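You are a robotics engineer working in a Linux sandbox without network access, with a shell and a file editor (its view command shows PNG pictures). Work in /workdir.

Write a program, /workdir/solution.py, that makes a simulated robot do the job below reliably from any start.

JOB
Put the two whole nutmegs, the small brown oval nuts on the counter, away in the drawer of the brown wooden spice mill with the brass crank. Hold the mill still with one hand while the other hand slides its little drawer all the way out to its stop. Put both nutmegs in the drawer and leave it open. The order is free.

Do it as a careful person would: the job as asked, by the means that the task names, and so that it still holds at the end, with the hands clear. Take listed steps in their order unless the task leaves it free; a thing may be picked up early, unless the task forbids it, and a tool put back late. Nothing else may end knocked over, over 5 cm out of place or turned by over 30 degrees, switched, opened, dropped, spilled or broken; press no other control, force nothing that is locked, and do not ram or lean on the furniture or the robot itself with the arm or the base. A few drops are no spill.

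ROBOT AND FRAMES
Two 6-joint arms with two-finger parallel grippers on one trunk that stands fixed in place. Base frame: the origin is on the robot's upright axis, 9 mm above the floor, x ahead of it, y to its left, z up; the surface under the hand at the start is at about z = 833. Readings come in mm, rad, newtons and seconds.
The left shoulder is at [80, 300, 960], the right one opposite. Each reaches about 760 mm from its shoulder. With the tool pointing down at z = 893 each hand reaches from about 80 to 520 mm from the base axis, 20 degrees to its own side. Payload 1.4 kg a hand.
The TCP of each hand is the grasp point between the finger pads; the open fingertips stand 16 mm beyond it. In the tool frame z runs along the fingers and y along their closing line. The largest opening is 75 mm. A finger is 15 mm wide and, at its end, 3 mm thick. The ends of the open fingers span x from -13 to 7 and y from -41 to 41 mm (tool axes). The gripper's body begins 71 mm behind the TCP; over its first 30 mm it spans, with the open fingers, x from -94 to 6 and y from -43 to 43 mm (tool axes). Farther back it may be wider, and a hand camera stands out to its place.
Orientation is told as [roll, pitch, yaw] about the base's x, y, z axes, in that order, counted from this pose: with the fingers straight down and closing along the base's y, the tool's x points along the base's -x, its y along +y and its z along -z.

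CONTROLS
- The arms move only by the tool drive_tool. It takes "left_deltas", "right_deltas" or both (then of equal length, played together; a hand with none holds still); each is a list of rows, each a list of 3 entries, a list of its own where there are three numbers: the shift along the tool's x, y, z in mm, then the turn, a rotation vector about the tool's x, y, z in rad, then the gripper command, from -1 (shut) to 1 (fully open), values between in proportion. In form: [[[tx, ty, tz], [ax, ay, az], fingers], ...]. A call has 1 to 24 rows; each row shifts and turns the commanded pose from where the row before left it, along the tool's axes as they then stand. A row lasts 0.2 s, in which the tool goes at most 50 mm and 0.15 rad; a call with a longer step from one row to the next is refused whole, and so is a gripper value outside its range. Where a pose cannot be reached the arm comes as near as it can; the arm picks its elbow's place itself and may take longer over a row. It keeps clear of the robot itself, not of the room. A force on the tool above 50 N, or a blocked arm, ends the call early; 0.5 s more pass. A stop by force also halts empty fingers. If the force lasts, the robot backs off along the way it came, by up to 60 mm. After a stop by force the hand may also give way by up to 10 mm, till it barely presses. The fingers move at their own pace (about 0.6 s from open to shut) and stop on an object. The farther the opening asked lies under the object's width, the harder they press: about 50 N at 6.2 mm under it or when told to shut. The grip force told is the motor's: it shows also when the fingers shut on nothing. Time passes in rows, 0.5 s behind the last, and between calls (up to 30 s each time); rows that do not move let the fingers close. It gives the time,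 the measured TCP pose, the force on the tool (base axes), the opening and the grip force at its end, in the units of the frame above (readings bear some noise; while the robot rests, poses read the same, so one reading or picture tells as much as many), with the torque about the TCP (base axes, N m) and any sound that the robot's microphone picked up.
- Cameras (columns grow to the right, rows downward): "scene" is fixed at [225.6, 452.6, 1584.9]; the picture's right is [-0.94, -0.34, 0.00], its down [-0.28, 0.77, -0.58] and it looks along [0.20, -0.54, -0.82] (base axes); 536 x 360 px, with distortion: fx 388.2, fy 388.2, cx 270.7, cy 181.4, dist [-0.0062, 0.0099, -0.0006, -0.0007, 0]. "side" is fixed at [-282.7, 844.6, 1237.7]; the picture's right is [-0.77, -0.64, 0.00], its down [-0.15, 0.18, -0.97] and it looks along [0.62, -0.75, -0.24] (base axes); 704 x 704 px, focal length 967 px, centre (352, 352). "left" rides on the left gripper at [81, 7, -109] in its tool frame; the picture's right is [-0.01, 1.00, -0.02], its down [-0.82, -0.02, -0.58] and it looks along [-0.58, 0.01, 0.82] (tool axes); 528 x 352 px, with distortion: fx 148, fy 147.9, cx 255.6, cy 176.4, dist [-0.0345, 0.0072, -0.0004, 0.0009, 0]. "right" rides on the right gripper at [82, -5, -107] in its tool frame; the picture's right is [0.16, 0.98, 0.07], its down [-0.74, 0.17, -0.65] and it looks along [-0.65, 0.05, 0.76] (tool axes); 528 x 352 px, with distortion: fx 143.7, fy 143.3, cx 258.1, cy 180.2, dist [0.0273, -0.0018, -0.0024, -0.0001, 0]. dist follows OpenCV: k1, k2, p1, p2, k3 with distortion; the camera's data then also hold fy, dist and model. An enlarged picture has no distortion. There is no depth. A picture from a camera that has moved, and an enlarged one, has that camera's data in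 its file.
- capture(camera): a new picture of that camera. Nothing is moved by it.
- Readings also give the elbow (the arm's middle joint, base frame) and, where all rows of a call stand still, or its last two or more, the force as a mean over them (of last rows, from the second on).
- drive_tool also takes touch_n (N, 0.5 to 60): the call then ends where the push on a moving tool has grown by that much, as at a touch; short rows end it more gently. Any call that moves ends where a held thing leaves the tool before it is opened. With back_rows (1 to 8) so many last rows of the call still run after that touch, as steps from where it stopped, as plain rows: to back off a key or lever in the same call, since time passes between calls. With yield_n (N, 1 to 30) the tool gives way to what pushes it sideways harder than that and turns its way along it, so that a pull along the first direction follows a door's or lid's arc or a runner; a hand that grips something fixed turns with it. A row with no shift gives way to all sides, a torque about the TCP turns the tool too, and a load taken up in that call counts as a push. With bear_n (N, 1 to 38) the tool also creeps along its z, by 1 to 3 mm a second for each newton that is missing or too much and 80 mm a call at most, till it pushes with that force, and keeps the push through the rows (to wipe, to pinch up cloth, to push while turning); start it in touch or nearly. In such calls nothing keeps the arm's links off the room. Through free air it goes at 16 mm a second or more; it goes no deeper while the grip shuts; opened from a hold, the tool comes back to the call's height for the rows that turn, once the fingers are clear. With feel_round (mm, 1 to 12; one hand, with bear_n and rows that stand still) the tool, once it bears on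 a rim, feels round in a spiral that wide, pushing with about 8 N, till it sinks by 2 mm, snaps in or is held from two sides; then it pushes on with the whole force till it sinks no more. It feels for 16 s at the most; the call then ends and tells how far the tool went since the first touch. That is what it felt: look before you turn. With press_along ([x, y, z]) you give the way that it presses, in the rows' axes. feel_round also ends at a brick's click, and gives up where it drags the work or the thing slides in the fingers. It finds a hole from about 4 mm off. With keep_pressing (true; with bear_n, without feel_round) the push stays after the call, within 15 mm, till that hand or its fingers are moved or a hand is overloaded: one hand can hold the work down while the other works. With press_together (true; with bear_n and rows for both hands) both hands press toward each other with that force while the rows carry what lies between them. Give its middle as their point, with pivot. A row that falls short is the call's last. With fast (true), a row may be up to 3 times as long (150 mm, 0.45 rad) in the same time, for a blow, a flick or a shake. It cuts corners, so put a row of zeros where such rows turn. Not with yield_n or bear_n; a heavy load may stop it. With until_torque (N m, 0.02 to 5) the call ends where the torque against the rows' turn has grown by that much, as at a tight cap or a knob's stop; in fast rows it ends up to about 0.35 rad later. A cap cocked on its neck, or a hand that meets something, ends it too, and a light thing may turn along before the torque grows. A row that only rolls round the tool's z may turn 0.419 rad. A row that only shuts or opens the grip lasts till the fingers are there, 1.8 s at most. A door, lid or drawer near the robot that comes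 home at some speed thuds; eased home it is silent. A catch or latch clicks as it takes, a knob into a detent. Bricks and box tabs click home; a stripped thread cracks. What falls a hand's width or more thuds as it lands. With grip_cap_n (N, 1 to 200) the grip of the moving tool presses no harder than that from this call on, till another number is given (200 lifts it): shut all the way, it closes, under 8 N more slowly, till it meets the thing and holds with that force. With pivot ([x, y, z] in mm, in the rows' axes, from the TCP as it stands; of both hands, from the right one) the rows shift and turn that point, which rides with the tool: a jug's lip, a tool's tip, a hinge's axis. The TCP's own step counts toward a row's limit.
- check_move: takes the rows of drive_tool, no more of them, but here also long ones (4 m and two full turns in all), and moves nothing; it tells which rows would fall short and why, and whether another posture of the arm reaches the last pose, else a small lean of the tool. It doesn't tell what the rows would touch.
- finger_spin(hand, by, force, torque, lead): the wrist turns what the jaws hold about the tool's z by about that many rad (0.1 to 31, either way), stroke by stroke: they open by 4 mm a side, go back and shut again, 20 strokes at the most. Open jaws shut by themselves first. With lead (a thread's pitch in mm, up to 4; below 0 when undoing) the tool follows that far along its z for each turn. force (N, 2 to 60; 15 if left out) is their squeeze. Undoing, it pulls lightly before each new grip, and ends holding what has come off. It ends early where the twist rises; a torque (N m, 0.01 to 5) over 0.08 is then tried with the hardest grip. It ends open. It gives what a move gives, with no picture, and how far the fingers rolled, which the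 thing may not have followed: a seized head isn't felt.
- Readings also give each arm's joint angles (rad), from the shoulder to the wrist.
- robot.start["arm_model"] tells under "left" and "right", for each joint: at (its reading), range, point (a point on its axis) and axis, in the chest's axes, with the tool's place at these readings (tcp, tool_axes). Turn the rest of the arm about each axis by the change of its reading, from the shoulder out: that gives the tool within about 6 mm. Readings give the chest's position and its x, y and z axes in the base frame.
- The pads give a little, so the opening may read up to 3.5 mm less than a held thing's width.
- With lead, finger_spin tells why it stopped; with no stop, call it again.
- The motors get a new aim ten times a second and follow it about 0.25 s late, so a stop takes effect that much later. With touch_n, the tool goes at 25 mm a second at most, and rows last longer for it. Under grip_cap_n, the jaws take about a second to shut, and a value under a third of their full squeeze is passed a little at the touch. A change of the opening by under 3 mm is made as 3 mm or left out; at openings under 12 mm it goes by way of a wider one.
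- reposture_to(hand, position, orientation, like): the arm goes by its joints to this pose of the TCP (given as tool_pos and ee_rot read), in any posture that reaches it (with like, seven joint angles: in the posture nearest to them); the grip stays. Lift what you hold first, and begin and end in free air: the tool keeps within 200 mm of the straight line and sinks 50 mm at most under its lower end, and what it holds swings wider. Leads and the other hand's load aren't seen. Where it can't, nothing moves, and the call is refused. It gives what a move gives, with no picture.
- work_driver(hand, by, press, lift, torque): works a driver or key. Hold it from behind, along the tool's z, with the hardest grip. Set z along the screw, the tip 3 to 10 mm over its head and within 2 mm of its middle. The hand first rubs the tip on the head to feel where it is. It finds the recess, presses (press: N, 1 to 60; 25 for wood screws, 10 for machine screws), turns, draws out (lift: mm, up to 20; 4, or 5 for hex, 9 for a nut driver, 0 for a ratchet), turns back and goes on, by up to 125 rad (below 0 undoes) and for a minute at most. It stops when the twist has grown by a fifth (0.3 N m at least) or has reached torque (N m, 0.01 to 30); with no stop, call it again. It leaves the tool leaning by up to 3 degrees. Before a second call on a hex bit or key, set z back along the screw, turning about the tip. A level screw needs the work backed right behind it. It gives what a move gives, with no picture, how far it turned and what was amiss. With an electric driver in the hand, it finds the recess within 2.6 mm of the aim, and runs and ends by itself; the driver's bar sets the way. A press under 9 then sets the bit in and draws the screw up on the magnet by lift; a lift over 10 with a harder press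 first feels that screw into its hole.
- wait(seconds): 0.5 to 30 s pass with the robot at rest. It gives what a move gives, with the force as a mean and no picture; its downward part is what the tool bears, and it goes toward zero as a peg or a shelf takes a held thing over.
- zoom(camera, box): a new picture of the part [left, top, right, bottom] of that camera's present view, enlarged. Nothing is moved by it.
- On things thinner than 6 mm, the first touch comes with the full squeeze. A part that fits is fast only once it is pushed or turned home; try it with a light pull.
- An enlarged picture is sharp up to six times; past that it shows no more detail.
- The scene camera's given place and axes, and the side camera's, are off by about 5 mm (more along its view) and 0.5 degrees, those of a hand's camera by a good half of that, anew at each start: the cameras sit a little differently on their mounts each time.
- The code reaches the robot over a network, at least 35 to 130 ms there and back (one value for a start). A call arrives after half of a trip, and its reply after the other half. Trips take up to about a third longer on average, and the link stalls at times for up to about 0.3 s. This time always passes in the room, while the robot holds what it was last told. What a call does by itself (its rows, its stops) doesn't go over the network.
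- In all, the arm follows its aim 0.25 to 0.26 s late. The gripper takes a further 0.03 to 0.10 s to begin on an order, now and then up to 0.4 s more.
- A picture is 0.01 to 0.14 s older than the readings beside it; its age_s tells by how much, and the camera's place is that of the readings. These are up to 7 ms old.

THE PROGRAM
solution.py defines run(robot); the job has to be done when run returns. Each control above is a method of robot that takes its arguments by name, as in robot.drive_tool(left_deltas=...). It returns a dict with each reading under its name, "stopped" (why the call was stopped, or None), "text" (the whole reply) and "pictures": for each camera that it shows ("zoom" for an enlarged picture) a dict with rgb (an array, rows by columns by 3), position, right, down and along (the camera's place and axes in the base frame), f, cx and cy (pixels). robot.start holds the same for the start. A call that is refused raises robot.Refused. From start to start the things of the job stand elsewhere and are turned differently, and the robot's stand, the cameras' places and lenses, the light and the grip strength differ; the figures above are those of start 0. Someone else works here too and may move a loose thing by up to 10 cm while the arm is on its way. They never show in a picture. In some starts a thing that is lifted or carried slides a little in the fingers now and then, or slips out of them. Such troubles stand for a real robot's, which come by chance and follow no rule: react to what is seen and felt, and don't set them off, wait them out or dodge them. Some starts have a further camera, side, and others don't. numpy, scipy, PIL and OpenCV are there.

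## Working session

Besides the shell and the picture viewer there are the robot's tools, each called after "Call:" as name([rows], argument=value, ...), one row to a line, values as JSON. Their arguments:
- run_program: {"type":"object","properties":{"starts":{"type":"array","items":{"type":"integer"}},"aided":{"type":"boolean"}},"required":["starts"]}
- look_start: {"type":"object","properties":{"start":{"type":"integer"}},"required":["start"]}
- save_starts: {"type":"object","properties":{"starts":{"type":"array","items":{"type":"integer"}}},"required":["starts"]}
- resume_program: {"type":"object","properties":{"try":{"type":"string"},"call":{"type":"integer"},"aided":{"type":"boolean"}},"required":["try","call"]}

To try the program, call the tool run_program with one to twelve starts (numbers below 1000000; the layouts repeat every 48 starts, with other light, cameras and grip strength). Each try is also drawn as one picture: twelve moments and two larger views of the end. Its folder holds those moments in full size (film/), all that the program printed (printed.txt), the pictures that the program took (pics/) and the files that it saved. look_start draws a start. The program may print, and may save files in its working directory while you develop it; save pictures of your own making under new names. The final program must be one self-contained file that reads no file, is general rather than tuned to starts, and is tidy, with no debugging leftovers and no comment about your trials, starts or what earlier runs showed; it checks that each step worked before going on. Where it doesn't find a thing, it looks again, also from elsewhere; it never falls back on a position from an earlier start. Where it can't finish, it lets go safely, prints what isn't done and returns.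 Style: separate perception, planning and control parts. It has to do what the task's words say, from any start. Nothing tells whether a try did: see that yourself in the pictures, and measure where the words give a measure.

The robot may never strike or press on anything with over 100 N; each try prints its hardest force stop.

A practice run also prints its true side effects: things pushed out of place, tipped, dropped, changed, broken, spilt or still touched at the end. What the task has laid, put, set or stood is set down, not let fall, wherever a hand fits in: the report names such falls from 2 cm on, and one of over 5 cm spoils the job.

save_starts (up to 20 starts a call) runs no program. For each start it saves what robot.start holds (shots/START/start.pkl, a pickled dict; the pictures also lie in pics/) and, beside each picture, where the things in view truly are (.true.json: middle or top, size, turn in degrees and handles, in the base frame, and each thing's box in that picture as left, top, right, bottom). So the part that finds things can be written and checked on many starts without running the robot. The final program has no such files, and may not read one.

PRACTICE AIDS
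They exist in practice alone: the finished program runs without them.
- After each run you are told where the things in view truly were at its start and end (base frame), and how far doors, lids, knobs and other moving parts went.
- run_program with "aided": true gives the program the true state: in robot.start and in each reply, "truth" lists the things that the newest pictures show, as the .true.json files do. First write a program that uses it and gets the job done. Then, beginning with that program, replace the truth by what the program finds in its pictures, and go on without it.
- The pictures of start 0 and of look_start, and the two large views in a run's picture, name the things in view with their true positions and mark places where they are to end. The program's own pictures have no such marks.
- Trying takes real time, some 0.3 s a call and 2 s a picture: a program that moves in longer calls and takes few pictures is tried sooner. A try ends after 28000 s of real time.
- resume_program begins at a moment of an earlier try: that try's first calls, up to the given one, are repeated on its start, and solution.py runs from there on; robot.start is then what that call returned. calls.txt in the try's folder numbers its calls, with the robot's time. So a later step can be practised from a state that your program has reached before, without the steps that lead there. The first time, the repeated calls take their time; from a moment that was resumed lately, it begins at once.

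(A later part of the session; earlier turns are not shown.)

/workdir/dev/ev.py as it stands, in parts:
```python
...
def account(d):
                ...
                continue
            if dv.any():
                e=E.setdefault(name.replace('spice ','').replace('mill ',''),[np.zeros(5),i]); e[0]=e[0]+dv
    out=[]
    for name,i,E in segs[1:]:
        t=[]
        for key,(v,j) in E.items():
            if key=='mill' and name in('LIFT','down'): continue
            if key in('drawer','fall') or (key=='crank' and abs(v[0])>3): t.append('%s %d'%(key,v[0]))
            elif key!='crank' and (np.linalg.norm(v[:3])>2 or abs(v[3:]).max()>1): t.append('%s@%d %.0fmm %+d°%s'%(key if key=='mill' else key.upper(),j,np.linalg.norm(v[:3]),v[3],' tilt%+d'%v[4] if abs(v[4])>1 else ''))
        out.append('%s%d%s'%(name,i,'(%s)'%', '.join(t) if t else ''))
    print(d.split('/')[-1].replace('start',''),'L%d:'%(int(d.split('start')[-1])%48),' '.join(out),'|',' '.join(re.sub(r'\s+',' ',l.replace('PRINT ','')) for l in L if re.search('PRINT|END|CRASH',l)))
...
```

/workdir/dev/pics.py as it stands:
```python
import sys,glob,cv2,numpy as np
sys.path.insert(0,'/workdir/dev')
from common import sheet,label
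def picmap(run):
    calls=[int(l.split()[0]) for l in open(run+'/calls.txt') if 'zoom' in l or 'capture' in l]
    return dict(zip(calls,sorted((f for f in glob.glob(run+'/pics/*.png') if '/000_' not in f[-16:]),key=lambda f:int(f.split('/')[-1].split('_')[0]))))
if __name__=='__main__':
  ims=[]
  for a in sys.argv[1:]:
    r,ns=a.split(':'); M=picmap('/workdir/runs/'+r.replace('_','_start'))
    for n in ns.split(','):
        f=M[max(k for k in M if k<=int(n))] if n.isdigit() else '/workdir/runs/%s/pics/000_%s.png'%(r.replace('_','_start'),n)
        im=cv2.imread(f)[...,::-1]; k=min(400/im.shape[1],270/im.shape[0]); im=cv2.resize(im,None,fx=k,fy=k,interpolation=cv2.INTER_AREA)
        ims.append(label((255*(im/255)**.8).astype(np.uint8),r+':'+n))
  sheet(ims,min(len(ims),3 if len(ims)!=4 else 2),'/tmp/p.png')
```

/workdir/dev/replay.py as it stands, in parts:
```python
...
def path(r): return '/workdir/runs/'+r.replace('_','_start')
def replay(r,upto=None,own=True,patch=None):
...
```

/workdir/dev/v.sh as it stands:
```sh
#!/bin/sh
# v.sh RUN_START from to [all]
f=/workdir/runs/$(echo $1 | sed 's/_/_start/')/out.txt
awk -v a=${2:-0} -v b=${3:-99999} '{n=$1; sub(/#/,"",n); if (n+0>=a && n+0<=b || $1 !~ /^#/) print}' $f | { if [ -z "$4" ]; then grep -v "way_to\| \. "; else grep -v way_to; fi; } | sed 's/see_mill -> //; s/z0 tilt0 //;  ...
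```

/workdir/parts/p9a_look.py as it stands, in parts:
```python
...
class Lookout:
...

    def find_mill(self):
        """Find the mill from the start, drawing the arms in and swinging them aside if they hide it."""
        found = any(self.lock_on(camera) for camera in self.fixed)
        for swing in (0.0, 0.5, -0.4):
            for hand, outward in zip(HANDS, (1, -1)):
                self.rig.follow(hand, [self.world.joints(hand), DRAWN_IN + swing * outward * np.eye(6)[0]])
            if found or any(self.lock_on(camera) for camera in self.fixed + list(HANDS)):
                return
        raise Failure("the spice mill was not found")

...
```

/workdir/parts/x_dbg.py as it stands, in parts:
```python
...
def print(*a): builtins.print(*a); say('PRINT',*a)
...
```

Call:
run_program(starts=[133,129,97,100,101,105,106,107,108,109,111,113], aided=true)

```text
start 133: the program ran to its end; ended at 273 s after 225 calls; force stops 0; side effects: spice mill was pushed out of place; spice mill is still touched; picture: runs/014_start133/film.png
truly, at the start (base frame, mm): spice mill middle [245.0, -686.0, 1050.0], turned -61.0 degrees; spice mill drawer middle [226.0, -697.0, 998.0], slid to 0.0 (shut 0.0, open 74.0); nutmeg middle [475.0, -587.0, 980.0], turned 149.0 degrees; nutmeg middle [562.0, -472.0, 980.0], turned 13.0 degrees; spice mill crank middle [270.0, -732.0, 1157.0], turned to 0.0 degrees (shut 0.0, open 360.0); olive oil bottle middle [633.0, 290.0, 1111.0], turned -129.0 degrees; bottle of iced tea middle [410.0, -414.0, 1093.0], turned 9.0 degrees; open-bay cabinet drawer middle [263.0, -847.0, 804.0], slid to 0.0 (shut 0.0, open 548.0)
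truly, at the end (base frame, mm): spice mill middle [523.0, -195.0, 1050.0], turned -44.0 degrees; spice mill drawer middle [464.0, -257.0, 998.0], slid to 64.0 (shut 0.0, open 74.0); nutmeg middle [475.0, -587.0, 980.0], turned 149.0 degrees; spice mill drawer top [474.0, -246.0, 988.0], turned -44.0 degrees; nutmeg middle [562.0, -472.0, 980.0], turned 13.0 degrees; spice mill crank middle [561.0, -232.0, 1157.0], turned to 0.0 degrees (shut 0.0, open 360.0); bottle of iced tea middle [410.0, -414.0, 1093.0], turned 9.0 degrees; can of black beans middle [723.0, -352.0, 1027.0], turned 109.0 degrees; bag of nuts middle [792.0, -82.0, 1076.0], turned -81.0 degrees; wide drawer cabinet top drawer middle [690.0, -315.0, 804.0], slid to 0.0 (shut 0.0, open 548.0); olive oil bottle middle [633.0, 290.0, 1111.0], turned -129.0 degrees
truly, parts that move: spice mill drawer slides from 0 (shut) to 74 (open) mm: 0 at the start, 0 to 64 on the way, 64 at the end; spice mill crank turns from 0 (shut) to 360 (open) degrees: 0 at the start, 0 to 0 on the way, 0 at the end; open-bay cabinet drawer slides from 0 (shut) to 548 (open) mm: 0 at the start, 0 to 0 on the way, 0 at the end; blender speed dial turns from 0 (shut) to 120 (open) degrees: 0 at the start, 0 to 0 on the way, 0 at the end; rice cooker cook button slides from 0 (shut) to 2 (open) mm: -0 at the start, -0 to -0 on the way, -0 at the end; wide drawer cabinet top drawer slides from 0 (shut) to 548 (open) mm: 0 at the start, 0 to 0 on the way, 0 at the end
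Setback: the left arm stopped (stopped in row 5 (left hand): the arm was blocked (hand on something outside); the commanded pose is now the measured one).
Setback: the left arm was stopped on its way.
Setback: the left arm was stopped on its way.
Setback: the left arm was stopped on its way.
Setback: the left arm was stopped on its way.
Setback: the left arm was stopped on its way.
Setback: the left arm was stopped on its way.
Setback: the left arm was stopped on its way.
Setback: the left arm was stopped on its way.
Setback: no way was found to set the mill down where it is wanted.
Setback: the left arm was stopped on its way.
Setback: the left arm was stopped on its way.
Setback: the left arm was stopped on its way.
Setback: the left arm was stopped on its way.
Setback: the left arm was stopped on its way.
Setback: the left arm was stopped on its way.
Setback: the left arm was stopped on its way.
Setback: the left arm was stopped on its way.
Not done: the drawer is not out to its stop.
Not done: the mill is still in a hand.
Not done: only 0 of the nutmegs went in.
Not done: the mill is not back in its place.
Not done: the result was not checked.

start 129: the program ran to its end; ended at 448 s after 370 calls; force stops 0; side effects: none; picture: runs/014_start129/film.png
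truly, at the start (base frame, mm): spice mill middle [514.0, -78.0, 1064.0], turned 179.0 degrees; spice mill drawer middle [514.0, -56.0, 1011.0], slid to 0.0 (shut 0.0, open 75.0); nutmeg middle [674.0, 66.0, 992.0], turned 79.0 degrees; spice mill drawer top [514.0, -71.0, 1001.0], turned 179.0 degrees; nutmeg middle [590.0, 225.0, 992.0], turned 98.0 degrees; bag of nuts middle [571.0, 670.0, 1090.0], turned -36.0 degrees; spice mill crank middle [461.0, -77.0, 1172.0], turned to 0.0 degrees (shut 0.0, open 360.0); salt bottle middle [344.0, 865.0, 1088.0], turned -104.0 degrees; open-bay cabinet drawer middle [733.0, -258.0, 814.0], slid to 0.0 (shut 0.0, open 556.0)
truly, at the end (base frame, mm): spice mill middle [517.0, -78.0, 1064.0], turned 179.0 degrees; spice mill drawer middle [518.0, 19.0, 1011.0], slid to 74.8 (shut 0.0, open 75.0); nutmeg middle [674.0, 66.0, 992.0], turned 79.0 degrees; spice mill drawer top [518.0, 4.0, 1001.0], turned 179.0 degrees; nutmeg middle [503.0, 23.0, 1011.0], turned 36.0 degrees; spice mill crank middle [464.0, -78.0, 1172.0], turned to 0.5 degrees (shut 0.0, open 360.0)
truly, parts that move: spice mill drawer slides from 0 (shut) to 75 (open) mm: 0 at the start, 0 to 74.8 on the way, 74.8 at the end; spice mill crank turns from 0 (shut) to 360 (open) degrees: 0 at the start, 0 to 0.6 on the way, 0.5 at the end; open-bay cabinet drawer slides from 0 (shut) to 556 (open) mm: 0 at the start, 0 to 0 on the way, 0 at the end; rice cooker cook button slides from 0 (shut) to 2 (open) mm: -0 at the start, -0 to -0 on the way, -0 at the end; wide drawer cabinet top drawer slides from 0 (shut) to 556 (open) mm: 0 at the start, 0 to 0 on the way, 0 at the end
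Setback: the nutmeg cannot be reached.
Setback: the nutmeg cannot be reached.
Setback: the nutmeg cannot be reached.
Setback: the nutmeg cannot be reached.
Setback: the nutmeg cannot be reached.
Setback: the nutmeg cannot be reached.
Setback: the nutmeg cannot be reached.
Not done: only 1 of the nutmegs went in.
Not done: the result was not checked.

start 97: the program ran to its end; ended at 259 s after 172 calls; force stops 0; side effects: none; picture: runs/014_start97/film.png
truly, at the start (base frame, mm): spice mill middle [555.0, -78.0, 950.0], turned -83.0 degrees; spice mill drawer middle [535.0, -80.0, 903.0], slid to 0.0 (shut 0.0, open 67.0); nutmeg middle [633.0, 220.0, 886.0], turned -28.0 degrees; spice mill drawer top [549.0, -78.0, 894.0], turned -83.0 degrees; nutmeg middle [544.0, 229.0, 886.0], turned 72.0 degrees; jar of cinnamon middle [533.0, 109.0, 924.0], turned 101.0 degrees; strawberry middle [612.0, -384.0, 894.0], turned 68.0 degrees; strawberry middle [628.0, -338.0, 894.0], turned -162.0 degrees; spice mill crank middle [561.0, -125.0, 1047.0], turned to 0.0 degrees (shut 0.0, open 360.0); strawberry middle [655.0, -389.0, 895.0], turned 116.0 degrees; berry dish middle [659.0, -364.0, 888.0], turned -2.0 degrees; strawberry middle [678.0, -340.0, 895.0], turned -26.0 degrees; slice of bread middle [508.0, -621.0, 898.0]; strawberry middle [699.0, -385.0, 892.0], turned 81.0 degrees; open-bay cabinet drawer middle [648.0, -129.0, 725.0], slid to 0.0 (shut 0.0, open 501.0); wide drawer cabinet top drawer middle [666.0, 495.0, 725.0], slid to 0.0 (shut 0.0, open 501.0)
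truly, at the end (base frame, mm): spice mill middle [552.0, -79.0, 950.0], turned -84.0 degrees; spice mill drawer middle [466.0, -88.0, 903.0], slid to 67.0 (shut 0.0, open 67.0); nutmeg middle [486.0, -110.0, 903.0], turned 33.0 degrees; spice mill drawer top [480.0, -87.0, 894.0], turned -84.0 degrees; nutmeg middle [473.0, -82.0, 903.0], turned 56.0 degrees; spice mill crank middle [557.0, -126.0, 1047.0], turned to -0.0 degrees (shut 0.0, open 360.0); strawberry middle [612.0, -384.0, 894.0], turned 68.0 degrees; strawberry middle [628.0, -338.0, 894.0], turned -162.0 degrees; slice of bread middle [508.0, -621.0, 898.0]; jar of cinnamon middle [533.0, 109.0, 924.0], turned 101.0 degrees
truly, parts that move: spice mill drawer slides from 0 (shut) to 67 (open) mm: 0 at the start, 0 to 67.4 on the way, 67 at the end; spice mill crank turns from 0 (shut) to 360 (open) degrees: 0 at the start, 0 to 0 on the way, -0 at the end; open-bay cabinet drawer slides from 0 (shut) to 501 (open) mm: 0 at the start, 0 to 0 on the way, 0 at the end; wide drawer cabinet top drawer slides from 0 (shut) to 501 (open) mm: 0 at the start, 0 to 0 on the way, 0 at the end; rice cooker cook button slides from 0 (shut) to 1 (open) mm: -0 at the start, -0 to -0 on the way, -0 at the end; blender speed dial turns from 0 (shut) to 120 (open) degrees: 0 at the start, 0 to 0 on the way, 0 at the end; blender jug beater turns from 0 (shut) to 360 (open) degrees: 0 at the start, 0 to 0 on the way, 0 at the end
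Setback: the nutmeg is not between the fingers.

start 100: the program ran to its end; ended at 314 s after 211 calls; force stops 0; side effects: none; picture: runs/014_start100/film.png
truly, at the start (base frame, mm): spice mill middle [582.0, -93.0, 927.0], turned 45.0 degrees; spice mill drawer middle [595.0, -107.0, 881.0], slid to 0.0 (shut 0.0, open 66.0); nutmeg middle [648.0, 62.0, 864.0], turned 148.0 degrees; spice mill drawer top [586.0, -97.0, 871.0], turned 45.0 degrees; nutmeg middle [558.0, 45.0, 864.0], turned 107.0 degrees; strawberry middle [550.0, -494.0, 872.0], turned -162.0 degrees; open-bay cabinet drawer middle [569.0, -289.0, 706.0], slid to 0.0 (shut 0.0, open 492.0); wide drawer cabinet top drawer middle [585.0, 323.0, 706.0], slid to 0.0 (shut 0.0, open 492.0); strawberry middle [533.0, -539.0, 872.0], turned 68.0 degrees; bag of nuts middle [531.0, 545.0, 950.0], turned -44.0 degrees; strawberry middle [599.0, -497.0, 873.0], turned -26.0 degrees; berry dish middle [580.0, -520.0, 866.0], turned -2.0 degrees; strawberry middle [576.0, -544.0, 873.0], turned 116.0 degrees; strawberry middle [620.0, -541.0, 870.0], turned 81.0 degrees; bottle of stain remover middle [735.0, 223.0, 949.0], turned 90.0 degrees; spice mill crank middle [615.0, -60.0, 1022.0], turned to 0.0 degrees (shut 0.0, open 360.0)
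truly, at the end (base frame, mm): spice mill middle [586.0, -93.0, 927.0], turned 41.0 degrees; spice mill drawer middle [642.0, -158.0, 881.0], slid to 66.2 (shut 0.0, open 66.0); nutmeg middle [622.0, -173.0, 880.0], turned 123.0 degrees; spice mill drawer top [633.0, -147.0, 871.0], turned 41.0 degrees; bag of nuts middle [531.0, 545.0, 950.0], turned -44.0 degrees; strawberry middle [550.0, -494.0, 872.0], turned -162.0 degrees; strawberry middle [533.0, -539.0, 872.0], turned 68.0 degrees; salt bottle middle [355.0, 741.0, 949.0], turned -112.0 degrees
truly, parts that move: spice mill drawer slides from 0 (shut) to 66 (open) mm: 0 at the start, 0 to 66.2 on the way, 66.2 at the end; open-bay cabinet drawer slides from 0 (shut) to 492 (open) mm: 0 at the start, 0 to 0 on the way, 0 at the end; wide drawer cabinet top drawer slides from 0 (shut) to 492 (open) mm: 0 at the start, 0 to 0 on the way, 0 at the end; spice mill crank turns from 0 (shut) to 360 (open) degrees: 0 at the start, -0.5 to 0 on the way, -0.5 at the end; blender speed dial turns from 0 (shut) to 120 (open) degrees: 0 at the start, 0 to 0 on the way, 0 at the end; rice cooker cook button slides from 0 (shut) to 1 (open) mm: -0 at the start, -0 to -0 on the way, -0 at the end; blender jug beater turns from 0 (shut) to 360 (open) degrees: 0 at the start, 0 to 0 on the way, 0 at the end
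Setback: the nutmeg is not between the fingers.

start 101: the program ran to its end; ended at 324 s after 219 calls; force stops 0; side effects: none; picture: runs/014_start101/film.png
truly, at the start (base frame, mm): spice mill middle [555.0, -105.0, 1024.0], turned -43.0 degrees; spice mill drawer middle [541.0, -121.0, 973.0], slid to 0.0 (shut 0.0, open 73.0); nutmeg middle [632.0, 253.0, 954.0], turned -176.0 degrees; spice mill drawer top [551.0, -110.0, 962.0], turned -43.0 degrees; nutmeg middle [592.0, 158.0, 954.0], turned 10.0 degrees; can of soup middle [614.0, -410.0, 1004.0], turned 1.0 degrees; spice mill crank middle [593.0, -140.0, 1128.0], turned to 0.0 degrees (shut 0.0, open 360.0); open-bay cabinet drawer middle [779.0, -210.0, 781.0], slid to 0.0 (shut 0.0, open 539.0); strawberry middle [781.0, -436.0, 963.0], turned -156.0 degrees; strawberry middle [768.0, -487.0, 963.0], turned 74.0 degrees
truly, at the end (base frame, mm): spice mill middle [556.0, -106.0, 1024.0], turned -42.0 degrees; spice mill drawer middle [494.0, -176.0, 973.0], slid to 72.6 (shut 0.0, open 73.0); nutmeg middle [510.0, -171.0, 972.0], turned 152.0 degrees; spice mill drawer top [504.0, -165.0, 962.0], turned -42.0 degrees; nutmeg middle [476.0, -177.0, 973.0], turned -15.0 degrees; can of soup middle [614.0, -410.0, 1004.0], turned 1.0 degrees; spice mill crank middle [595.0, -140.0, 1128.0], turned to -0.0 degrees (shut 0.0, open 360.0)
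truly, parts that move: spice mill drawer slides from 0 (shut) to 73 (open) mm: 0 at the start, 0 to 72.6 on the way, 72.6 at the end; spice mill crank turns from 0 (shut) to 360 (open) degrees: 0 at the start, 0 to 0 on the way, -0 at the end; open-bay cabinet drawer slides from 0 (shut) to 539 (open) mm: 0 at the start, 0 to 0 on the way, 0 at the end; wide drawer cabinet top drawer slides from 0 (shut) to 539 (open) mm: 0 at the start, 0 to 0 on the way, 0 at the end; rice cooker cook button slides from 0 (shut) to 2 (open) mm: -0 at the start, -0 to -0 on the way, -0 at the end
Setback: the nutmeg is not between the fingers.
Setback: the nutmeg is not between the fingers.

start 105: the program ran to its end; ended at 283 s after 193 calls; force stops 0; side effects: none; picture: runs/014_start105/film.png
truly, at the start (base frame, mm): spice mill middle [296.0, -609.0, 1025.0], turned -5.0 degrees; spice mill drawer middle [294.0, -631.0, 974.0], slid to 0.0 (shut 0.0, open 72.0); nutmeg middle [611.0, -541.0, 955.0], turned -41.0 degrees; nutmeg middle [557.0, -366.0, 955.0], turned 43.0 degrees; jar of apricot jam middle [95.0, -749.0, 994.0], turned -18.0 degrees; spice mill crank middle [347.0, -614.0, 1129.0], turned to 0.0 degrees (shut 0.0, open 360.0); strawberry middle [78.0, -874.0, 964.0], turned 149.0 degrees; strawberry middle [29.0, -892.0, 964.0], turned 19.0 degrees; berry dish middle [78.0, -917.0, 958.0], turned -51.0 degrees; strawberry middle [110.0, -916.0, 965.0], turned -75.0 degrees; open-bay cabinet drawer middle [263.0, -745.0, 783.0], slid to 0.0 (shut 0.0, open 537.0); strawberry middle [54.0, -931.0, 965.0], turned 67.0 degrees; blender speed dial middle [307.0, -955.0, 1032.0], turned to 0.0 degrees (shut 0.0, open 120.0)
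truly, at the end (base frame, mm): spice mill middle [283.0, -586.0, 1025.0], turned -17.0 degrees; spice mill drawer middle [256.0, -675.0, 974.0], slid to 72.3 (shut 0.0, open 72.0); nutmeg middle [282.0, -682.0, 973.0], turned -121.0 degrees; spice mill drawer top [260.0, -661.0, 964.0], turned -17.0 degrees; nutmeg middle [288.0, -658.0, 973.0], turned -50.0 degrees; spice mill crank middle [332.0, -600.0, 1129.0], turned to -0.1 degrees (shut 0.0, open 360.0); jar of apricot jam middle [95.0, -749.0, 994.0], turned -18.0 degrees
truly, parts that move: spice mill drawer slides from 0 (shut) to 72 (open) mm: 0 at the start, 0 to 72.3 on the way, 72.3 at the end; spice mill crank turns from 0 (shut) to 360 (open) degrees: 0 at the start, -0.1 to 0 on the way, -0.1 at the end; open-bay cabinet drawer slides from 0 (shut) to 537 (open) mm: 0 at the start, 0 to 0 on the way, 0 at the end; blender speed dial turns from 0 (shut) to 120 (open) degrees: 0 at the start, 0 to 0 on the way, 0 at the end; rice cooker cook button slides from 0 (shut) to 2 (open) mm: -0 at the start, -0 to -0 on the way, -0 at the end; wide drawer cabinet top drawer slides from 0 (shut) to 537 (open) mm: 0 at the start, 0 to 0 on the way, 0 at the end; blender jug beater turns from 0 (shut) to 360 (open) degrees: -0 at the start, -0 to -0 on the way, -0 at the end

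start 106: the program ran to its end; ended at 281 s after 223 calls; force stops 0; side effects: none; picture: runs/014_start106/film.png
truly, at the start (base frame, mm): spice mill middle [403.0, -232.0, 965.0], turned 92.0 degrees; spice mill drawer middle [423.0, -232.0, 917.0], slid to 0.0 (shut 0.0, open 68.0); nutmeg middle [581.0, 71.0, 900.0], turned 118.0 degrees; spice mill drawer top [409.0, -232.0, 908.0], turned 92.0 degrees; nutmeg middle [412.0, 66.0, 900.0], turned 51.0 degrees; can of stout middle [391.0, -464.0, 963.0], turned 108.0 degrees; spice mill crank middle [402.0, -184.0, 1063.0], turned to 0.0 degrees (shut 0.0, open 360.0); bag of nuts middle [535.0, 552.0, 989.0], turned -42.0 degrees; strawberry middle [559.0, -564.0, 908.0], turned 70.0 degrees; strawberry middle [575.0, -517.0, 908.0], turned -160.0 degrees; can of sliced peaches middle [660.0, 241.0, 944.0], turned 21.0 degrees; strawberry middle [603.0, -568.0, 910.0], turned 118.0 degrees; berry dish middle [607.0, -543.0, 902.0], turned 0.0 degrees; wide drawer cabinet top drawer middle [595.0, 325.0, 737.0], slid to 0.0 (shut 0.0, open 506.0); strawberry middle [625.0, -518.0, 910.0], turned -24.0 degrees; slice of bread middle [459.0, -805.0, 912.0]
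truly, at the end (base frame, mm): spice mill middle [414.0, -230.0, 965.0], turned 93.0 degrees; spice mill drawer middle [502.0, -226.0, 917.0], slid to 68.1 (shut 0.0, open 68.0); nutmeg middle [480.0, -202.0, 917.0], turned 47.0 degrees; spice mill drawer top [488.0, -226.0, 908.0], turned 93.0 degrees; nutmeg middle [514.0, -237.0, 917.0], turned -52.0 degrees; can of stout middle [391.0, -464.0, 963.0], turned 108.0 degrees; spice mill crank middle [412.0, -181.0, 1063.0], turned to -0.3 degrees (shut 0.0, open 360.0); bag of nuts middle [535.0, 552.0, 989.0], turned -42.0 degrees; olive oil bottle middle [207.0, 730.0, 1022.0], turned -90.0 degrees; strawberry middle [575.0, -517.0, 908.0], turned -160.0 degrees; strawberry middle [559.0, -564.0, 908.0], turned 70.0 degrees; salt bottle middle [350.0, 750.0, 988.0], turned -110.0 degrees
truly, parts that move: spice mill drawer slides from 0 (shut) to 68 (open) mm: 0 at the start, 0 to 68.1 on the way, 68.1 at the end; spice mill crank turns from 0 (shut) to 360 (open) degrees: 0 at the start, -0.3 to 0 on the way, -0.3 at the end; wide drawer cabinet top drawer slides from 0 (shut) to 506 (open) mm: 0 at the start, 0 to 0 on the way, 0 at the end; open-bay cabinet drawer slides from 0 (shut) to 506 (open) mm: 0 at the start, 0 to 0 on the way, 0 at the end; blender speed dial turns from 0 (shut) to 120 (open) degrees: 0 at the start, 0 to 0 on the way, 0 at the end; rice cooker cook button slides from 0 (shut) to 1 (open) mm: -0 at the start, -0 to -0 on the way, -0 at the end

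start 107: the program ran to its end; ended at 265 s after 196 calls; force stops 0; side effects: none; picture: runs/014_start107/film.png
truly, at the start (base frame, mm): spice mill middle [333.0, -549.0, 1057.0], turned 82.0 degrees; spice mill drawer middle [354.0, -552.0, 1005.0], slid to 0.0 (shut 0.0, open 75.0); nutmeg middle [601.0, -454.0, 986.0], turned -115.0 degrees; nutmeg middle [524.0, -307.0, 986.0], turned 16.0 degrees; jar of plum jam middle [746.0, -342.0, 1026.0], turned -45.0 degrees; spice mill crank middle [340.0, -496.0, 1165.0], turned to 0.0 degrees (shut 0.0, open 360.0); wide drawer cabinet top drawer middle [762.0, -271.0, 807.0], slid to 0.0 (shut 0.0, open 557.0); olive oil bottle middle [727.0, 345.0, 1119.0], turned -131.0 degrees; clay dish middle [768.0, -646.0, 991.0], turned -41.0 degrees
truly, at the end (base frame, mm): spice mill middle [331.0, -552.0, 1057.0], turned 81.0 degrees; spice mill drawer middle [427.0, -567.0, 1005.0], slid to 74.9 (shut 0.0, open 75.0); nutmeg middle [437.0, -596.0, 1004.0], turned -142.0 degrees; spice mill drawer top [412.0, -564.0, 994.0], turned 81.0 degrees; nutmeg middle [416.0, -571.0, 1004.0], turned -59.0 degrees; spice mill crank middle [339.0, -499.0, 1165.0], turned to 0.3 degrees (shut 0.0, open 360.0)
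truly, parts that move: spice mill drawer slides from 0 (shut) to 75 (open) mm: 0 at the start, 0 to 74.9 on the way, 74.9 at the end; spice mill crank turns from 0 (shut) to 360 (open) degrees: 0 at the start, 0 to 0.3 on the way, 0.3 at the end; wide drawer cabinet top drawer slides from 0 (shut) to 557 (open) mm: 0 at the start, 0 to 0 on the way, 0 at the end; open-bay cabinet drawer slides from 0 (shut) to 557 (open) mm: 0 at the start, 0 to 0 on the way, 0 at the end; rice cooker cook button slides from 0 (shut) to 2 (open) mm: -0 at the start, -0 to -0 on the way, -0 at the end; blender speed dial turns from 0 (shut) to 120 (open) degrees: 0 at the start, 0 to 0 on the way, 0 at the end

start 108: the program ran to its end; ended at 202 s after 153 calls; force stops 0; side effects: none; picture: runs/014_start108/film.png
truly, at the start (base frame, mm): spice mill middle [580.0, 272.0, 1030.0], turned -24.0 degrees; spice mill drawer middle [572.0, 253.0, 979.0], slid to 0.0 (shut 0.0, open 73.0); nutmeg middle [477.0, 432.0, 960.0], turned -60.0 degrees; nutmeg middle [489.0, 502.0, 960.0], turned 79.0 degrees; green mug middle [347.0, 675.0, 998.0], turned 98.0 degrees; wide drawer cabinet top drawer middle [304.0, 759.0, 786.0], slid to 0.0 (shut 0.0, open 540.0); bag of nuts middle [82.0, 876.0, 1055.0], turned 5.0 degrees
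truly, at the end (base frame, mm): spice mill middle [567.0, 249.0, 1030.0], turned -29.0 degrees; spice mill drawer middle [520.0, 167.0, 979.0], slid to 72.7 (shut 0.0, open 73.0); nutmeg middle [533.0, 154.0, 979.0], turned -24.0 degrees; spice mill drawer top [528.0, 180.0, 968.0], turned -29.0 degrees; nutmeg middle [507.0, 197.0, 978.0], turned 34.0 degrees; green mug middle [347.0, 675.0, 998.0], turned 98.0 degrees; spice mill crank middle [611.0, 223.0, 1134.0], turned to -0.0 degrees (shut 0.0, open 360.0)
truly, parts that move: spice mill drawer slides from 0 (shut) to 73 (open) mm: 0 at the start, 0 to 72.7 on the way, 72.7 at the end; wide drawer cabinet top drawer slides from 0 (shut) to 540 (open) mm: 0 at the start, 0 to 0 on the way, 0 at the end; spice mill crank turns from 0 (shut) to 360 (open) degrees: 0 at the start, 0 to 0 on the way, -0 at the end; open-bay cabinet drawer slides from 0 (shut) to 540 (open) mm: 0 at the start, 0 to 0 on the way, 0 at the end; rice cooker cook button slides from 0 (shut) to 2 (open) mm: -0 at the start, -0 to -0 on the way, -0 at the end

start 109: the program ran to its end; ended at 403 s after 316 calls; force stops 0; side effects: none; picture: runs/014_start109/film.png
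truly, at the start (base frame, mm): spice mill middle [478.0, -299.0, 1061.0], turned 79.0 degrees; spice mill drawer middle [500.0, -304.0, 1009.0], slid to 0.0 (shut 0.0, open 75.0); nutmeg middle [581.0, 80.0, 990.0], turned 157.0 degrees; spice mill drawer top [485.0, -301.0, 998.0], turned 79.0 degrees; nutmeg middle [599.0, 47.0, 990.0], turned -176.0 degrees; spice mill crank middle [489.0, -247.0, 1169.0], turned to 0.0 degrees (shut 0.0, open 360.0); strawberry middle [618.0, -655.0, 999.0], turned -167.0 degrees; strawberry middle [595.0, -704.0, 999.0], turned 63.0 degrees; bag of nuts middle [704.0, 517.0, 1087.0], turned -49.0 degrees
truly, at the end (base frame, mm): spice mill middle [479.0, -301.0, 1061.0], turned 79.0 degrees; spice mill drawer middle [574.0, -320.0, 1009.0], slid to 74.8 (shut 0.0, open 75.0); nutmeg middle [592.0, -313.0, 1009.0], turned 84.0 degrees; spice mill drawer top [559.0, -317.0, 998.0], turned 79.0 degrees; nutmeg middle [569.0, -342.0, 1008.0], turned 102.0 degrees; spice mill crank middle [491.0, -249.0, 1169.0], turned to -1.1 degrees (shut 0.0, open 360.0)
truly, parts that move: spice mill drawer slides from 0 (shut) to 75 (open) mm: 0 at the start, 0 to 74.8 on the way, 74.8 at the end; spice mill crank turns from 0 (shut) to 360 (open) degrees: 0 at the start, -1.1 to 0 on the way, -1.1 at the end; open-bay cabinet drawer slides from 0 (shut) to 556 (open) mm: 0 at the start, 0 to 0 on the way, 0 at the end; blender speed dial turns from 0 (shut) to 120 (open) degrees: 0 at the start, 0 to 0 on the way, 0 at the end; rice cooker cook button slides from 0 (shut) to 2 (open) mm: -0 at the start, -0 to -0 on the way, -0 at the end

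start 111: the program ran to its end; ended at 323 s after 246 calls; force stops 0; side effects: none; picture: runs/014_start111/film.png
truly, at the start (base frame, mm): spice mill middle [586.0, -189.0, 956.0], turned 60.0 degrees; spice mill drawer middle [604.0, -199.0, 908.0], slid to 0.0 (shut 0.0, open 68.0); nutmeg middle [573.0, 54.0, 890.0], turned -152.0 degrees; spice mill drawer top [591.0, -192.0, 898.0], turned 60.0 degrees; nutmeg middle [420.0, 0.0, 890.0], turned -32.0 degrees; open-bay cabinet drawer middle [607.0, -327.0, 728.0], slid to 0.0 (shut 0.0, open 505.0); strawberry middle [582.0, -537.0, 899.0], turned -163.0 degrees; bag of nuts middle [587.0, 530.0, 979.0], turned -45.0 degrees; wide drawer cabinet top drawer middle [638.0, 301.0, 728.0], slid to 0.0 (shut 0.0, open 505.0); spice mill crank middle [610.0, -147.0, 1053.0], turned to 0.0 degrees (shut 0.0, open 360.0); strawberry middle [564.0, -583.0, 899.0], turned 67.0 degrees; berry dish middle [613.0, -564.0, 893.0], turned -3.0 degrees; strawberry middle [632.0, -541.0, 900.0], turned -27.0 degrees; strawberry middle [608.0, -589.0, 900.0], turned 115.0 degrees; olive oil bottle middle [268.0, 722.0, 1012.0], turned -93.0 degrees; strawberry middle [653.0, -586.0, 897.0], turned 80.0 degrees
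truly, at the end (base frame, mm): spice mill middle [588.0, -184.0, 956.0], turned 61.0 degrees; spice mill drawer middle [665.0, -226.0, 908.0], slid to 68.0 (shut 0.0, open 68.0); nutmeg middle [633.0, -234.0, 907.0], turned 39.0 degrees; spice mill drawer top [652.0, -220.0, 898.0], turned 61.0 degrees; nutmeg middle [652.0, -207.0, 908.0], turned -140.0 degrees; olive oil bottle middle [268.0, 722.0, 1012.0], turned -93.0 degrees; bag of nuts middle [587.0, 530.0, 979.0], turned -45.0 degrees; strawberry middle [582.0, -537.0, 899.0], turned -163.0 degrees; spice mill crank middle [611.0, -142.0, 1053.0], turned to -0.3 degrees (shut 0.0, open 360.0); strawberry middle [564.0, -583.0, 899.0], turned 67.0 degrees; salt bottle middle [410.0, 736.0, 978.0], turned -113.0 degrees
truly, parts that move: spice mill drawer slides from 0 (shut) to 68 (open) mm: 0 at the start, 0 to 68 on the way, 68 at the end; open-bay cabinet drawer slides from 0 (shut) to 505 (open) mm: 0 at the start, 0 to 0 on the way, 0 at the end; wide drawer cabinet top drawer slides from 0 (shut) to 505 (open) mm: 0 at the start, 0 to 0 on the way, 0 at the end; spice mill crank turns from 0 (shut) to 360 (open) degrees: 0 at the start, -0.3 to 0.1 on the way, -0.3 at the end; rice cooker cook button slides from 0 (shut) to 1 (open) mm: -0 at the start, -0 to -0 on the way, -0 at the end; blender speed dial turns from 0 (shut) to 120 (open) degrees: 0 at the start, 0 to 0 on the way, 0 at the end; blender jug beater turns from 0 (shut) to 360 (open) degrees: 0 at the start, 0 to 0 on the way, 0 at the end

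start 113: the program did not end by itself; ended at 46 s after 27 calls; force stops 0; side effects: none; picture: runs/014_start113/film.png
truly, at the start (base frame, mm): spice mill middle [451.0, -265.0, 963.0], turned 128.0 degrees; spice mill drawer middle [467.0, -253.0, 916.0], slid to 0.0 (shut 0.0, open 68.0); nutmeg middle [561.0, 125.0, 899.0], turned -60.0 degrees; nutmeg middle [497.0, -15.0, 899.0], turned 40.0 degrees; spice mill crank middle [422.0, -227.0, 1061.0], turned to 0.0 degrees (shut 0.0, open 360.0); open-bay cabinet drawer middle [585.0, -347.0, 737.0], slid to 0.0 (shut 0.0, open 503.0); strawberry middle [569.0, -557.0, 907.0], turned -160.0 degrees; wide drawer cabinet top drawer middle [590.0, 280.0, 737.0], slid to 0.0 (shut 0.0, open 503.0); strawberry middle [554.0, -604.0, 907.0], turned 70.0 degrees; bag of nuts middle [530.0, 505.0, 986.0], turned -42.0 degrees; bottle of hot sauce middle [649.0, 298.0, 961.0], turned 112.0 degrees; berry dish middle [601.0, -583.0, 901.0], turned 0.0 degrees; strawberry middle [620.0, -559.0, 908.0], turned -24.0 degrees; strawberry middle [597.0, -608.0, 908.0], turned 118.0 degrees; strawberry middle [642.0, -603.0, 905.0], turned 82.0 degrees
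truly, at the end (base frame, mm): spice mill middle [451.0, -265.0, 963.0], turned 128.0 degrees; spice mill drawer middle [467.0, -253.0, 916.0], slid to 0.0 (shut 0.0, open 68.0); nutmeg middle [561.0, 125.0, 899.0], turned -60.0 degrees; nutmeg middle [497.0, -15.0, 899.0], turned 40.0 degrees; spice mill crank middle [422.0, -227.0, 1061.0], turned to 0.0 degrees (shut 0.0, open 360.0); olive oil bottle middle [204.0, 682.0, 1019.0], turned -90.0 degrees; bag of nuts middle [530.0, 505.0, 986.0], turned -42.0 degrees; salt bottle middle [345.0, 703.0, 985.0], turned -110.0 degrees; bottle of hot sauce middle [649.0, 298.0, 961.0], turned 112.0 degrees
truly, parts that move: spice mill drawer slides from 0 (shut) to 68 (open) mm: 0 at the start, 0 to 0 on the way, 0 at the end; spice mill crank turns from 0 (shut) to 360 (open) degrees: 0 at the start, 0 to 0 on the way, 0 at the end; open-bay cabinet drawer slides from 0 (shut) to 503 (open) mm: 0 at the start, 0 to 0 on the way, 0 at the end; wide drawer cabinet top drawer slides from 0 (shut) to 503 (open) mm: 0 at the start, 0 to 0 on the way, 0 at the end
```

```bash
cd /workdir; python dev/ev.py 014 | sed 's/, drawer 0//g; s/(drawer 0)//g' | cut -c1-520; tail -5 runs/014_start113/out.txt; cat runs/014_start113/printed.txt; ls runs/014_start113
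```

```text
014_97 L1: survey5 take25 pull36(drawer 67, mill@55 2mm +0°) rel64 pick69 set86(fall 17) pick101 BACK118 survey125 pick137 set150(drawer 0, fall 20) | #117 Setback: the nutmeg is not between the fingers. #172 END t 256.8 cpu 37
014_100 L4: survey5 take25(mill@34 4mm -4°) pull36(drawer 66) rel62 pick69 set86(fall 29) pick100 BACK123 survey130 pick144 set164(fall 1) pick172 set187(fall 28) | #122 Setback: the nutmeg is not between the fingers. #211 END t 312.8 cpu 44
014_101 L5: survey5 take25 pull35(drawer 72) rel71 pick76 BACK94 survey101 pick113 BACK136 survey144 pick156 set170(fall 30) pick186 set199(fall 26) | #93 Setback: the nutmeg is not between the fingers. #135 Setback: the nutmeg is not between the fingers. #219 END t 322.8 cpu 56
014_105 L9: survey5 take28 LIFT38 pull64(drawer 72) LIFT91 down116 rel125 pick130 set143(fall 17) pick159 set172(fall 15) | #193 END t 282.0 cpu 44
014_106 L10: survey5 take29 LIFT38 down55 pull64(drawer 68) LIFT90 down108 rel116 pick121 set134(fall 14) pick148 set161(fall 15) take174 LIFT183 down202 rel211 | #223 END t 279.2 cpu 40
014_107 L11: survey5 take28(mill@37 3mm +3°) LIFT39 pull61(mill@68 6mm +0°, drawer 74) LIFT98 down119 rel127 pick133 set149(fall 29) pick163 set177(fall 30) | #196 END t 263.3 cpu 38
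014_108 L12: survey5 take25 pull39(mill@46 28mm -5°, drawer 72) rel72 pick77 set97(fall 13) pick112 set131(fall 14) | #153 END t 200.3 cpu 32
014_109 L13: survey6 take26 LIFT38 down60 pull69(drawer 74) LIFT97 down114 rel123 pick128 set150(fall 30) take165 pull174 LIFT199 down215 rel225 pick230 set248(fall 22) take265 LIFT274 down295 rel304 | #316 END t 401.2 cpu 47
014_111 L15: survey5 take29(mill@38 1mm +2°) LIFT40 down63 pull73(drawer 68) LIFT101 down116 rel126 pick131 set144(fall 15) pick157 set174(fall 15) take189(mill@199 3mm +3°) LIFT201 down225 rel234 | #246 END t 321.4 cpu 38
 #24 way_to -> left 2 
 #25 . l n18 t40 [ 426.1  308.6 1300.7] F [-3.  -3.7 -8.3] w 0.0 41 
 #26 chart -> [[-7.0, 2.0, -1.0], [-8.0, 5.0, -1.0]] 
 #26 way_to -> left 2 
 #27 . l n18 t46 [ 229.7  335.5 1029.1] F [2.4 1.1 2.2] w 0.0 41 
calls.txt
film
film.png
out.txt
pics
printed.txt
solution.pyTraceback (most recent call last):
  File "/workdir/dev/ev.py", line 39, in <module>
    for d in sorted(glob.glob('/workdir/runs/'+(a.replace('_','_start') if '_' in a else a+'_*')),key=lambda d:int(d.split('start')[-1])): account(d)
                                                                                                                                           ~~~~~~~^^^
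  File "/workdir/dev/ev.py", line 6, in account
    log=pickle.load(open(d+'/log.pkl','rb')); L=open(d+'/out.txt').read().split('\n')
                    ~~~~^^^^^^^^^^^^^^^^^^^
FileNotFoundError: [Errno 2] No such file or directory: '/workdir/runs/014_start113/log.pkl'
```

```bash
cd /workdir && tail -3 runs/014_start113/calls.txt | cut -c1-200; free -g | head -2; nproc; cat /sys/fs/cgroup/memory.max /sys/fs/cgroup/memory.events 2>/dev/null; sed -i "s/int(d.split('start')\[-1\])): account(d)/int(d.split('start')[-1])):\n        try: account(d)\n        except FileNotFoundError: print(d,'NO LOG')/; s/            if key in('drawer','fall') or/            if key=='drawer' and abs(v[0])<1: continue\n            if key in('drawer','fall') or/" dev/ev.py; python dev/ev.py 014_129 014_133 | cut -c1-400; cat > /tmp/a.py <<'E'
import sys; sys.path.insert(0,'/workdir/dev')
from replay import *
import resource,time
def patch(S):
    for c,n in ((S.Planner,'prepare'),(S.Lookout,'survey'),(S.Lookout,'find_mill'),(S.Planner,'opening'),(S.Planner,'parking'),(S.Planner,'errand')):
        def mk(f,n):
            def g(*a,**k):
                import tracemalloc; tracemalloc.start(); t=time.time(); r=f(*a,**k); print(n,'%.1fs'%(time.time()-t),tracemalloc.get_traced_memory()[1]>>20,'MB',resource.getrusage(0).ru_maxrss>>10); tracemalloc.stop(); return r
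            return g
        setattr(c,n,mk(getattr(c,n),n))
replay('014_106',125,patch=patch)
E
python /tmp/a.py
```

```text
25 40.5 s drive_tool
26 40.6 s capture
27 46.0 s drive_tool
               total        used        free      shared  buff/cache   available
Mem:               3           0           3           0           0           3
2
014_129 L33: survey5 take29 LIFT40 down63 LIFT72 down87 pull96(drawer 74) LIFT133 down149 rel158 pick163 set180(fall 12) pick193 BACK194 survey200 pick212 BACK213 survey219 pick231 BACK232 survey238 pick250 BACK251 survey257 pick269 BACK270 survey276 pick288 BACK289 survey295 pick307 BACK308 survey314 take326 LIFT335 down355 rel366 | #193 Setback: the nutmeg cannot be reached. #212 Setback: the nu
014_133 L37: survey5 take24 LIFT33 LIFT70 down87 pull95(drawer 64, mill@109 3mm +0°) BACK125 BACK136 BACK142 BACK148 BACK154 BACK160 BACK166 BACK172 BACK178 BACK184 BACK190 BACK196 BACK202 BACK208 BACK214 BACK220 | #124 Setback: the left arm stopped (stopped in row 5 (left hand): the arm was blocked (hand on something outside); the commanded pose is now the measured one). #135 Setback: the left ar
find_mill 5.8s 38 MB 177
survey 17.8s 196 MB 361
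prepare 10.3s 588 MB 839
opening 1.0s 34 MB 839
parking 1.0s 34 MB 839
errand 0.5s 11 MB 839
```

```bash
cd /workdir && dev/v.sh 014_133 94 137 all | grep -v see_dr | cut -c1-135; python dev/pics.py 014_133:104,116,126,127
```

```text
 #94 side 166/0.64 163/0.62 [-0.6 -0.4 -1.1] 
 #94 pull_drawer ['left']
 #95  r n13 t148 [487.7 -211 1109.2] F [-3.5 -1.8 6.3] w 4.8 52 
 #95 approach left merit -0.9 z[0.7 -0.7 -0.3] y[0.2 -0.2 1]
 #96  l n24 t154 [340.5 -128.1 979.5] F [-2.3 5.9 -3.2] w 38.9 0 
 #97  l n10 t156 [419.7 -240.6 1007.7] F [-2.5 4 0.3] w 38.9 0 
 #98 left 69/0.97 [0.9 -2.1 -1] 
 #99  l n2 t158 [430.9 -241.7 1017.3] F [-3.2 7.2 0.4] w 38.9 0 
 #99 1.3 mm 0.3 
 #100 left 74/0.97 [1 -2.3 -1] 
 #101  l n5 t160 [453 -244.7 1013.7] F [-4.4 6.6 -0.7] w 38.9 0 
 #101 1.6 mm 0.2 
 #102 left 56/0.79 [1.2 -2.6 -1] 
 #103  l n6 t162 [474.2 -246 1008.6] F [-3.9 5 0.5] w 38.9 0 
 #103 0.7 mm 0.2 
 #104  l n3 t163 [474 -246 1008.4] F [-5 7.5 0] w 21.8 51 
 #105  l n14 t167 [466.9 -252.2 1010.6] F [3.7 5.4 0.3] w 21.8 51 
 #106 left 43/0.74 slide 8.8 [2.8 -4.1 -1] 
 #107  l n12 t170 [432.2 -287.6 1011.1] F [-3.5 21.6 -0.8] w 21.8 51 
 #108 left 60/0.58 48/0.46 slide 49.2 [6 -4.2 -1] drawer 50/74 
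 #109  l n22 t176 [423.9 -295.3 1007.9] F [5.4 3.5 9.8] w 21.8 51 
 #110 left NO 21/0.20 14/0.12 
 #111 scene 141/0.72 140/0.71 slide 54.3 [0.3 -1.8 -1.9] drawer 59/74 
 #112  l n16 t181 [418.6 -298.9 1002.8] F [4.3 7.6 16.3] w 21.8 52 
 #113 left NO 17/0.16 17/0.16 
 #114 scene 149/0.75 slide 53.7 @525,-196,-45 [1.1 -0.1 -3] yaw1 (foot 969 tilt 1) drawer 63/74 
 #115 side 141/0.62 121/0.53 slide 53.6 [1 -0.1 -3.3] (foot 969 tilt 1) drawer 63/74 
 #116  l n12 t185 [416.2 -299.9 998.1] F [7.7 4.9 20.8] w 21.8 51 
 #117 left NO 27/0.25 31/0.27 
 #118 scene 146/0.71 144/0.70 slide 52.7 @524,-197,-45 [1.7 0.4 -3.3] yaw1 (foot 969 tilt 2) drawer 64/74 
 #119 side 152/0.65 128/0.55 slide 52.7 [1.7 0.5 -3.5] (foot 969 tilt 2) drawer 64/74 
 #120  l n5 t189 [415.3 -300.1 997.7] F [7.3 5.2 22.1] w 21.8 52 
 #121 left NO 22/0.20 35/0.29 
 #122 scene 139/0.67 141/0.68 slide 52.3 [1.6 0.2 -3.6] (foot 969 tilt 2) drawer 64/74 
 #123 side 146/0.62 129/0.55 slide 52.3 [1.6 0.2 -3.7] (foot 969 tilt 2) drawer 64/74 
 #124 ! l n9 t192 [419.3 -296.7 996.9] F [-0.5 3.5 1.7] w 21.8 51 left hand out of reach, approached as far as the arm can: row 4 (row 
#124 PRINT Setback: the left arm stopped (stopped in row 5 (left hand): the arm was blocked (hand on something outside); the commanded 
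#124 recover 
 #126 ! l n10 t196 [421.6 -297.1 1008.6] F [6.6 -11 6] w 21.8 51 stops so far: 1
 #127 ! l n3 t198 [421 -296.6 1007.7] F [0.4 1.5 5.1] w 31.4 0 stops so far: 1
 #128 ! l n9 t200 [375.5 -290.9 1002.5] F [1.3 3.2 3.3] w 31.4 0 stops so far: 1
 #129 ! l n1 t201 [374.2 -292.4 1002.2] F [-0.3 8.4 2.3] w 31.4 0 stops so far: 1
 #129 7.1 mm 1.7 
 #130 scene 148/0.66 154/0.68 slide 52.7 @523,-196,-44 [2.2 -0.7 -2.7] yaw-1 (foot 969 tilt 1) drawer 64/74 
 #131 side 158/0.61 141/0.54 slide 53.0 [1.8 -0.9 -2.7] yaw-1 drawer 64/74 
 #132 left 77/0.61 101/0.77 slide 52.9 [-6.4 -7.6 -2.6] yaw3 drawer 64/74 
 #133 right 202/0.85 slide 54.3 [-2.1 -3.5 -2.4] yaw1 drawer 64/74 
 #134 ! l n24 t211 [178.7 5.8 926.9] F [4.1 -5.6 1.2] w 31.8 0 stops so far: 1
 #135 ! l n11 t214 [235.3 268.8 1059.2] F [0.5 -0.7 -1.3] w 31.8 0 stops so far: 1
#135 PRINT Setback: the left arm was stopped on its way.
#135 recover 
 #137 scene 151/0.66 156/0.68 slide 54.5 @523,-195,-44 [-0.8 -4.8 -1.3] drawer 64/74 
```

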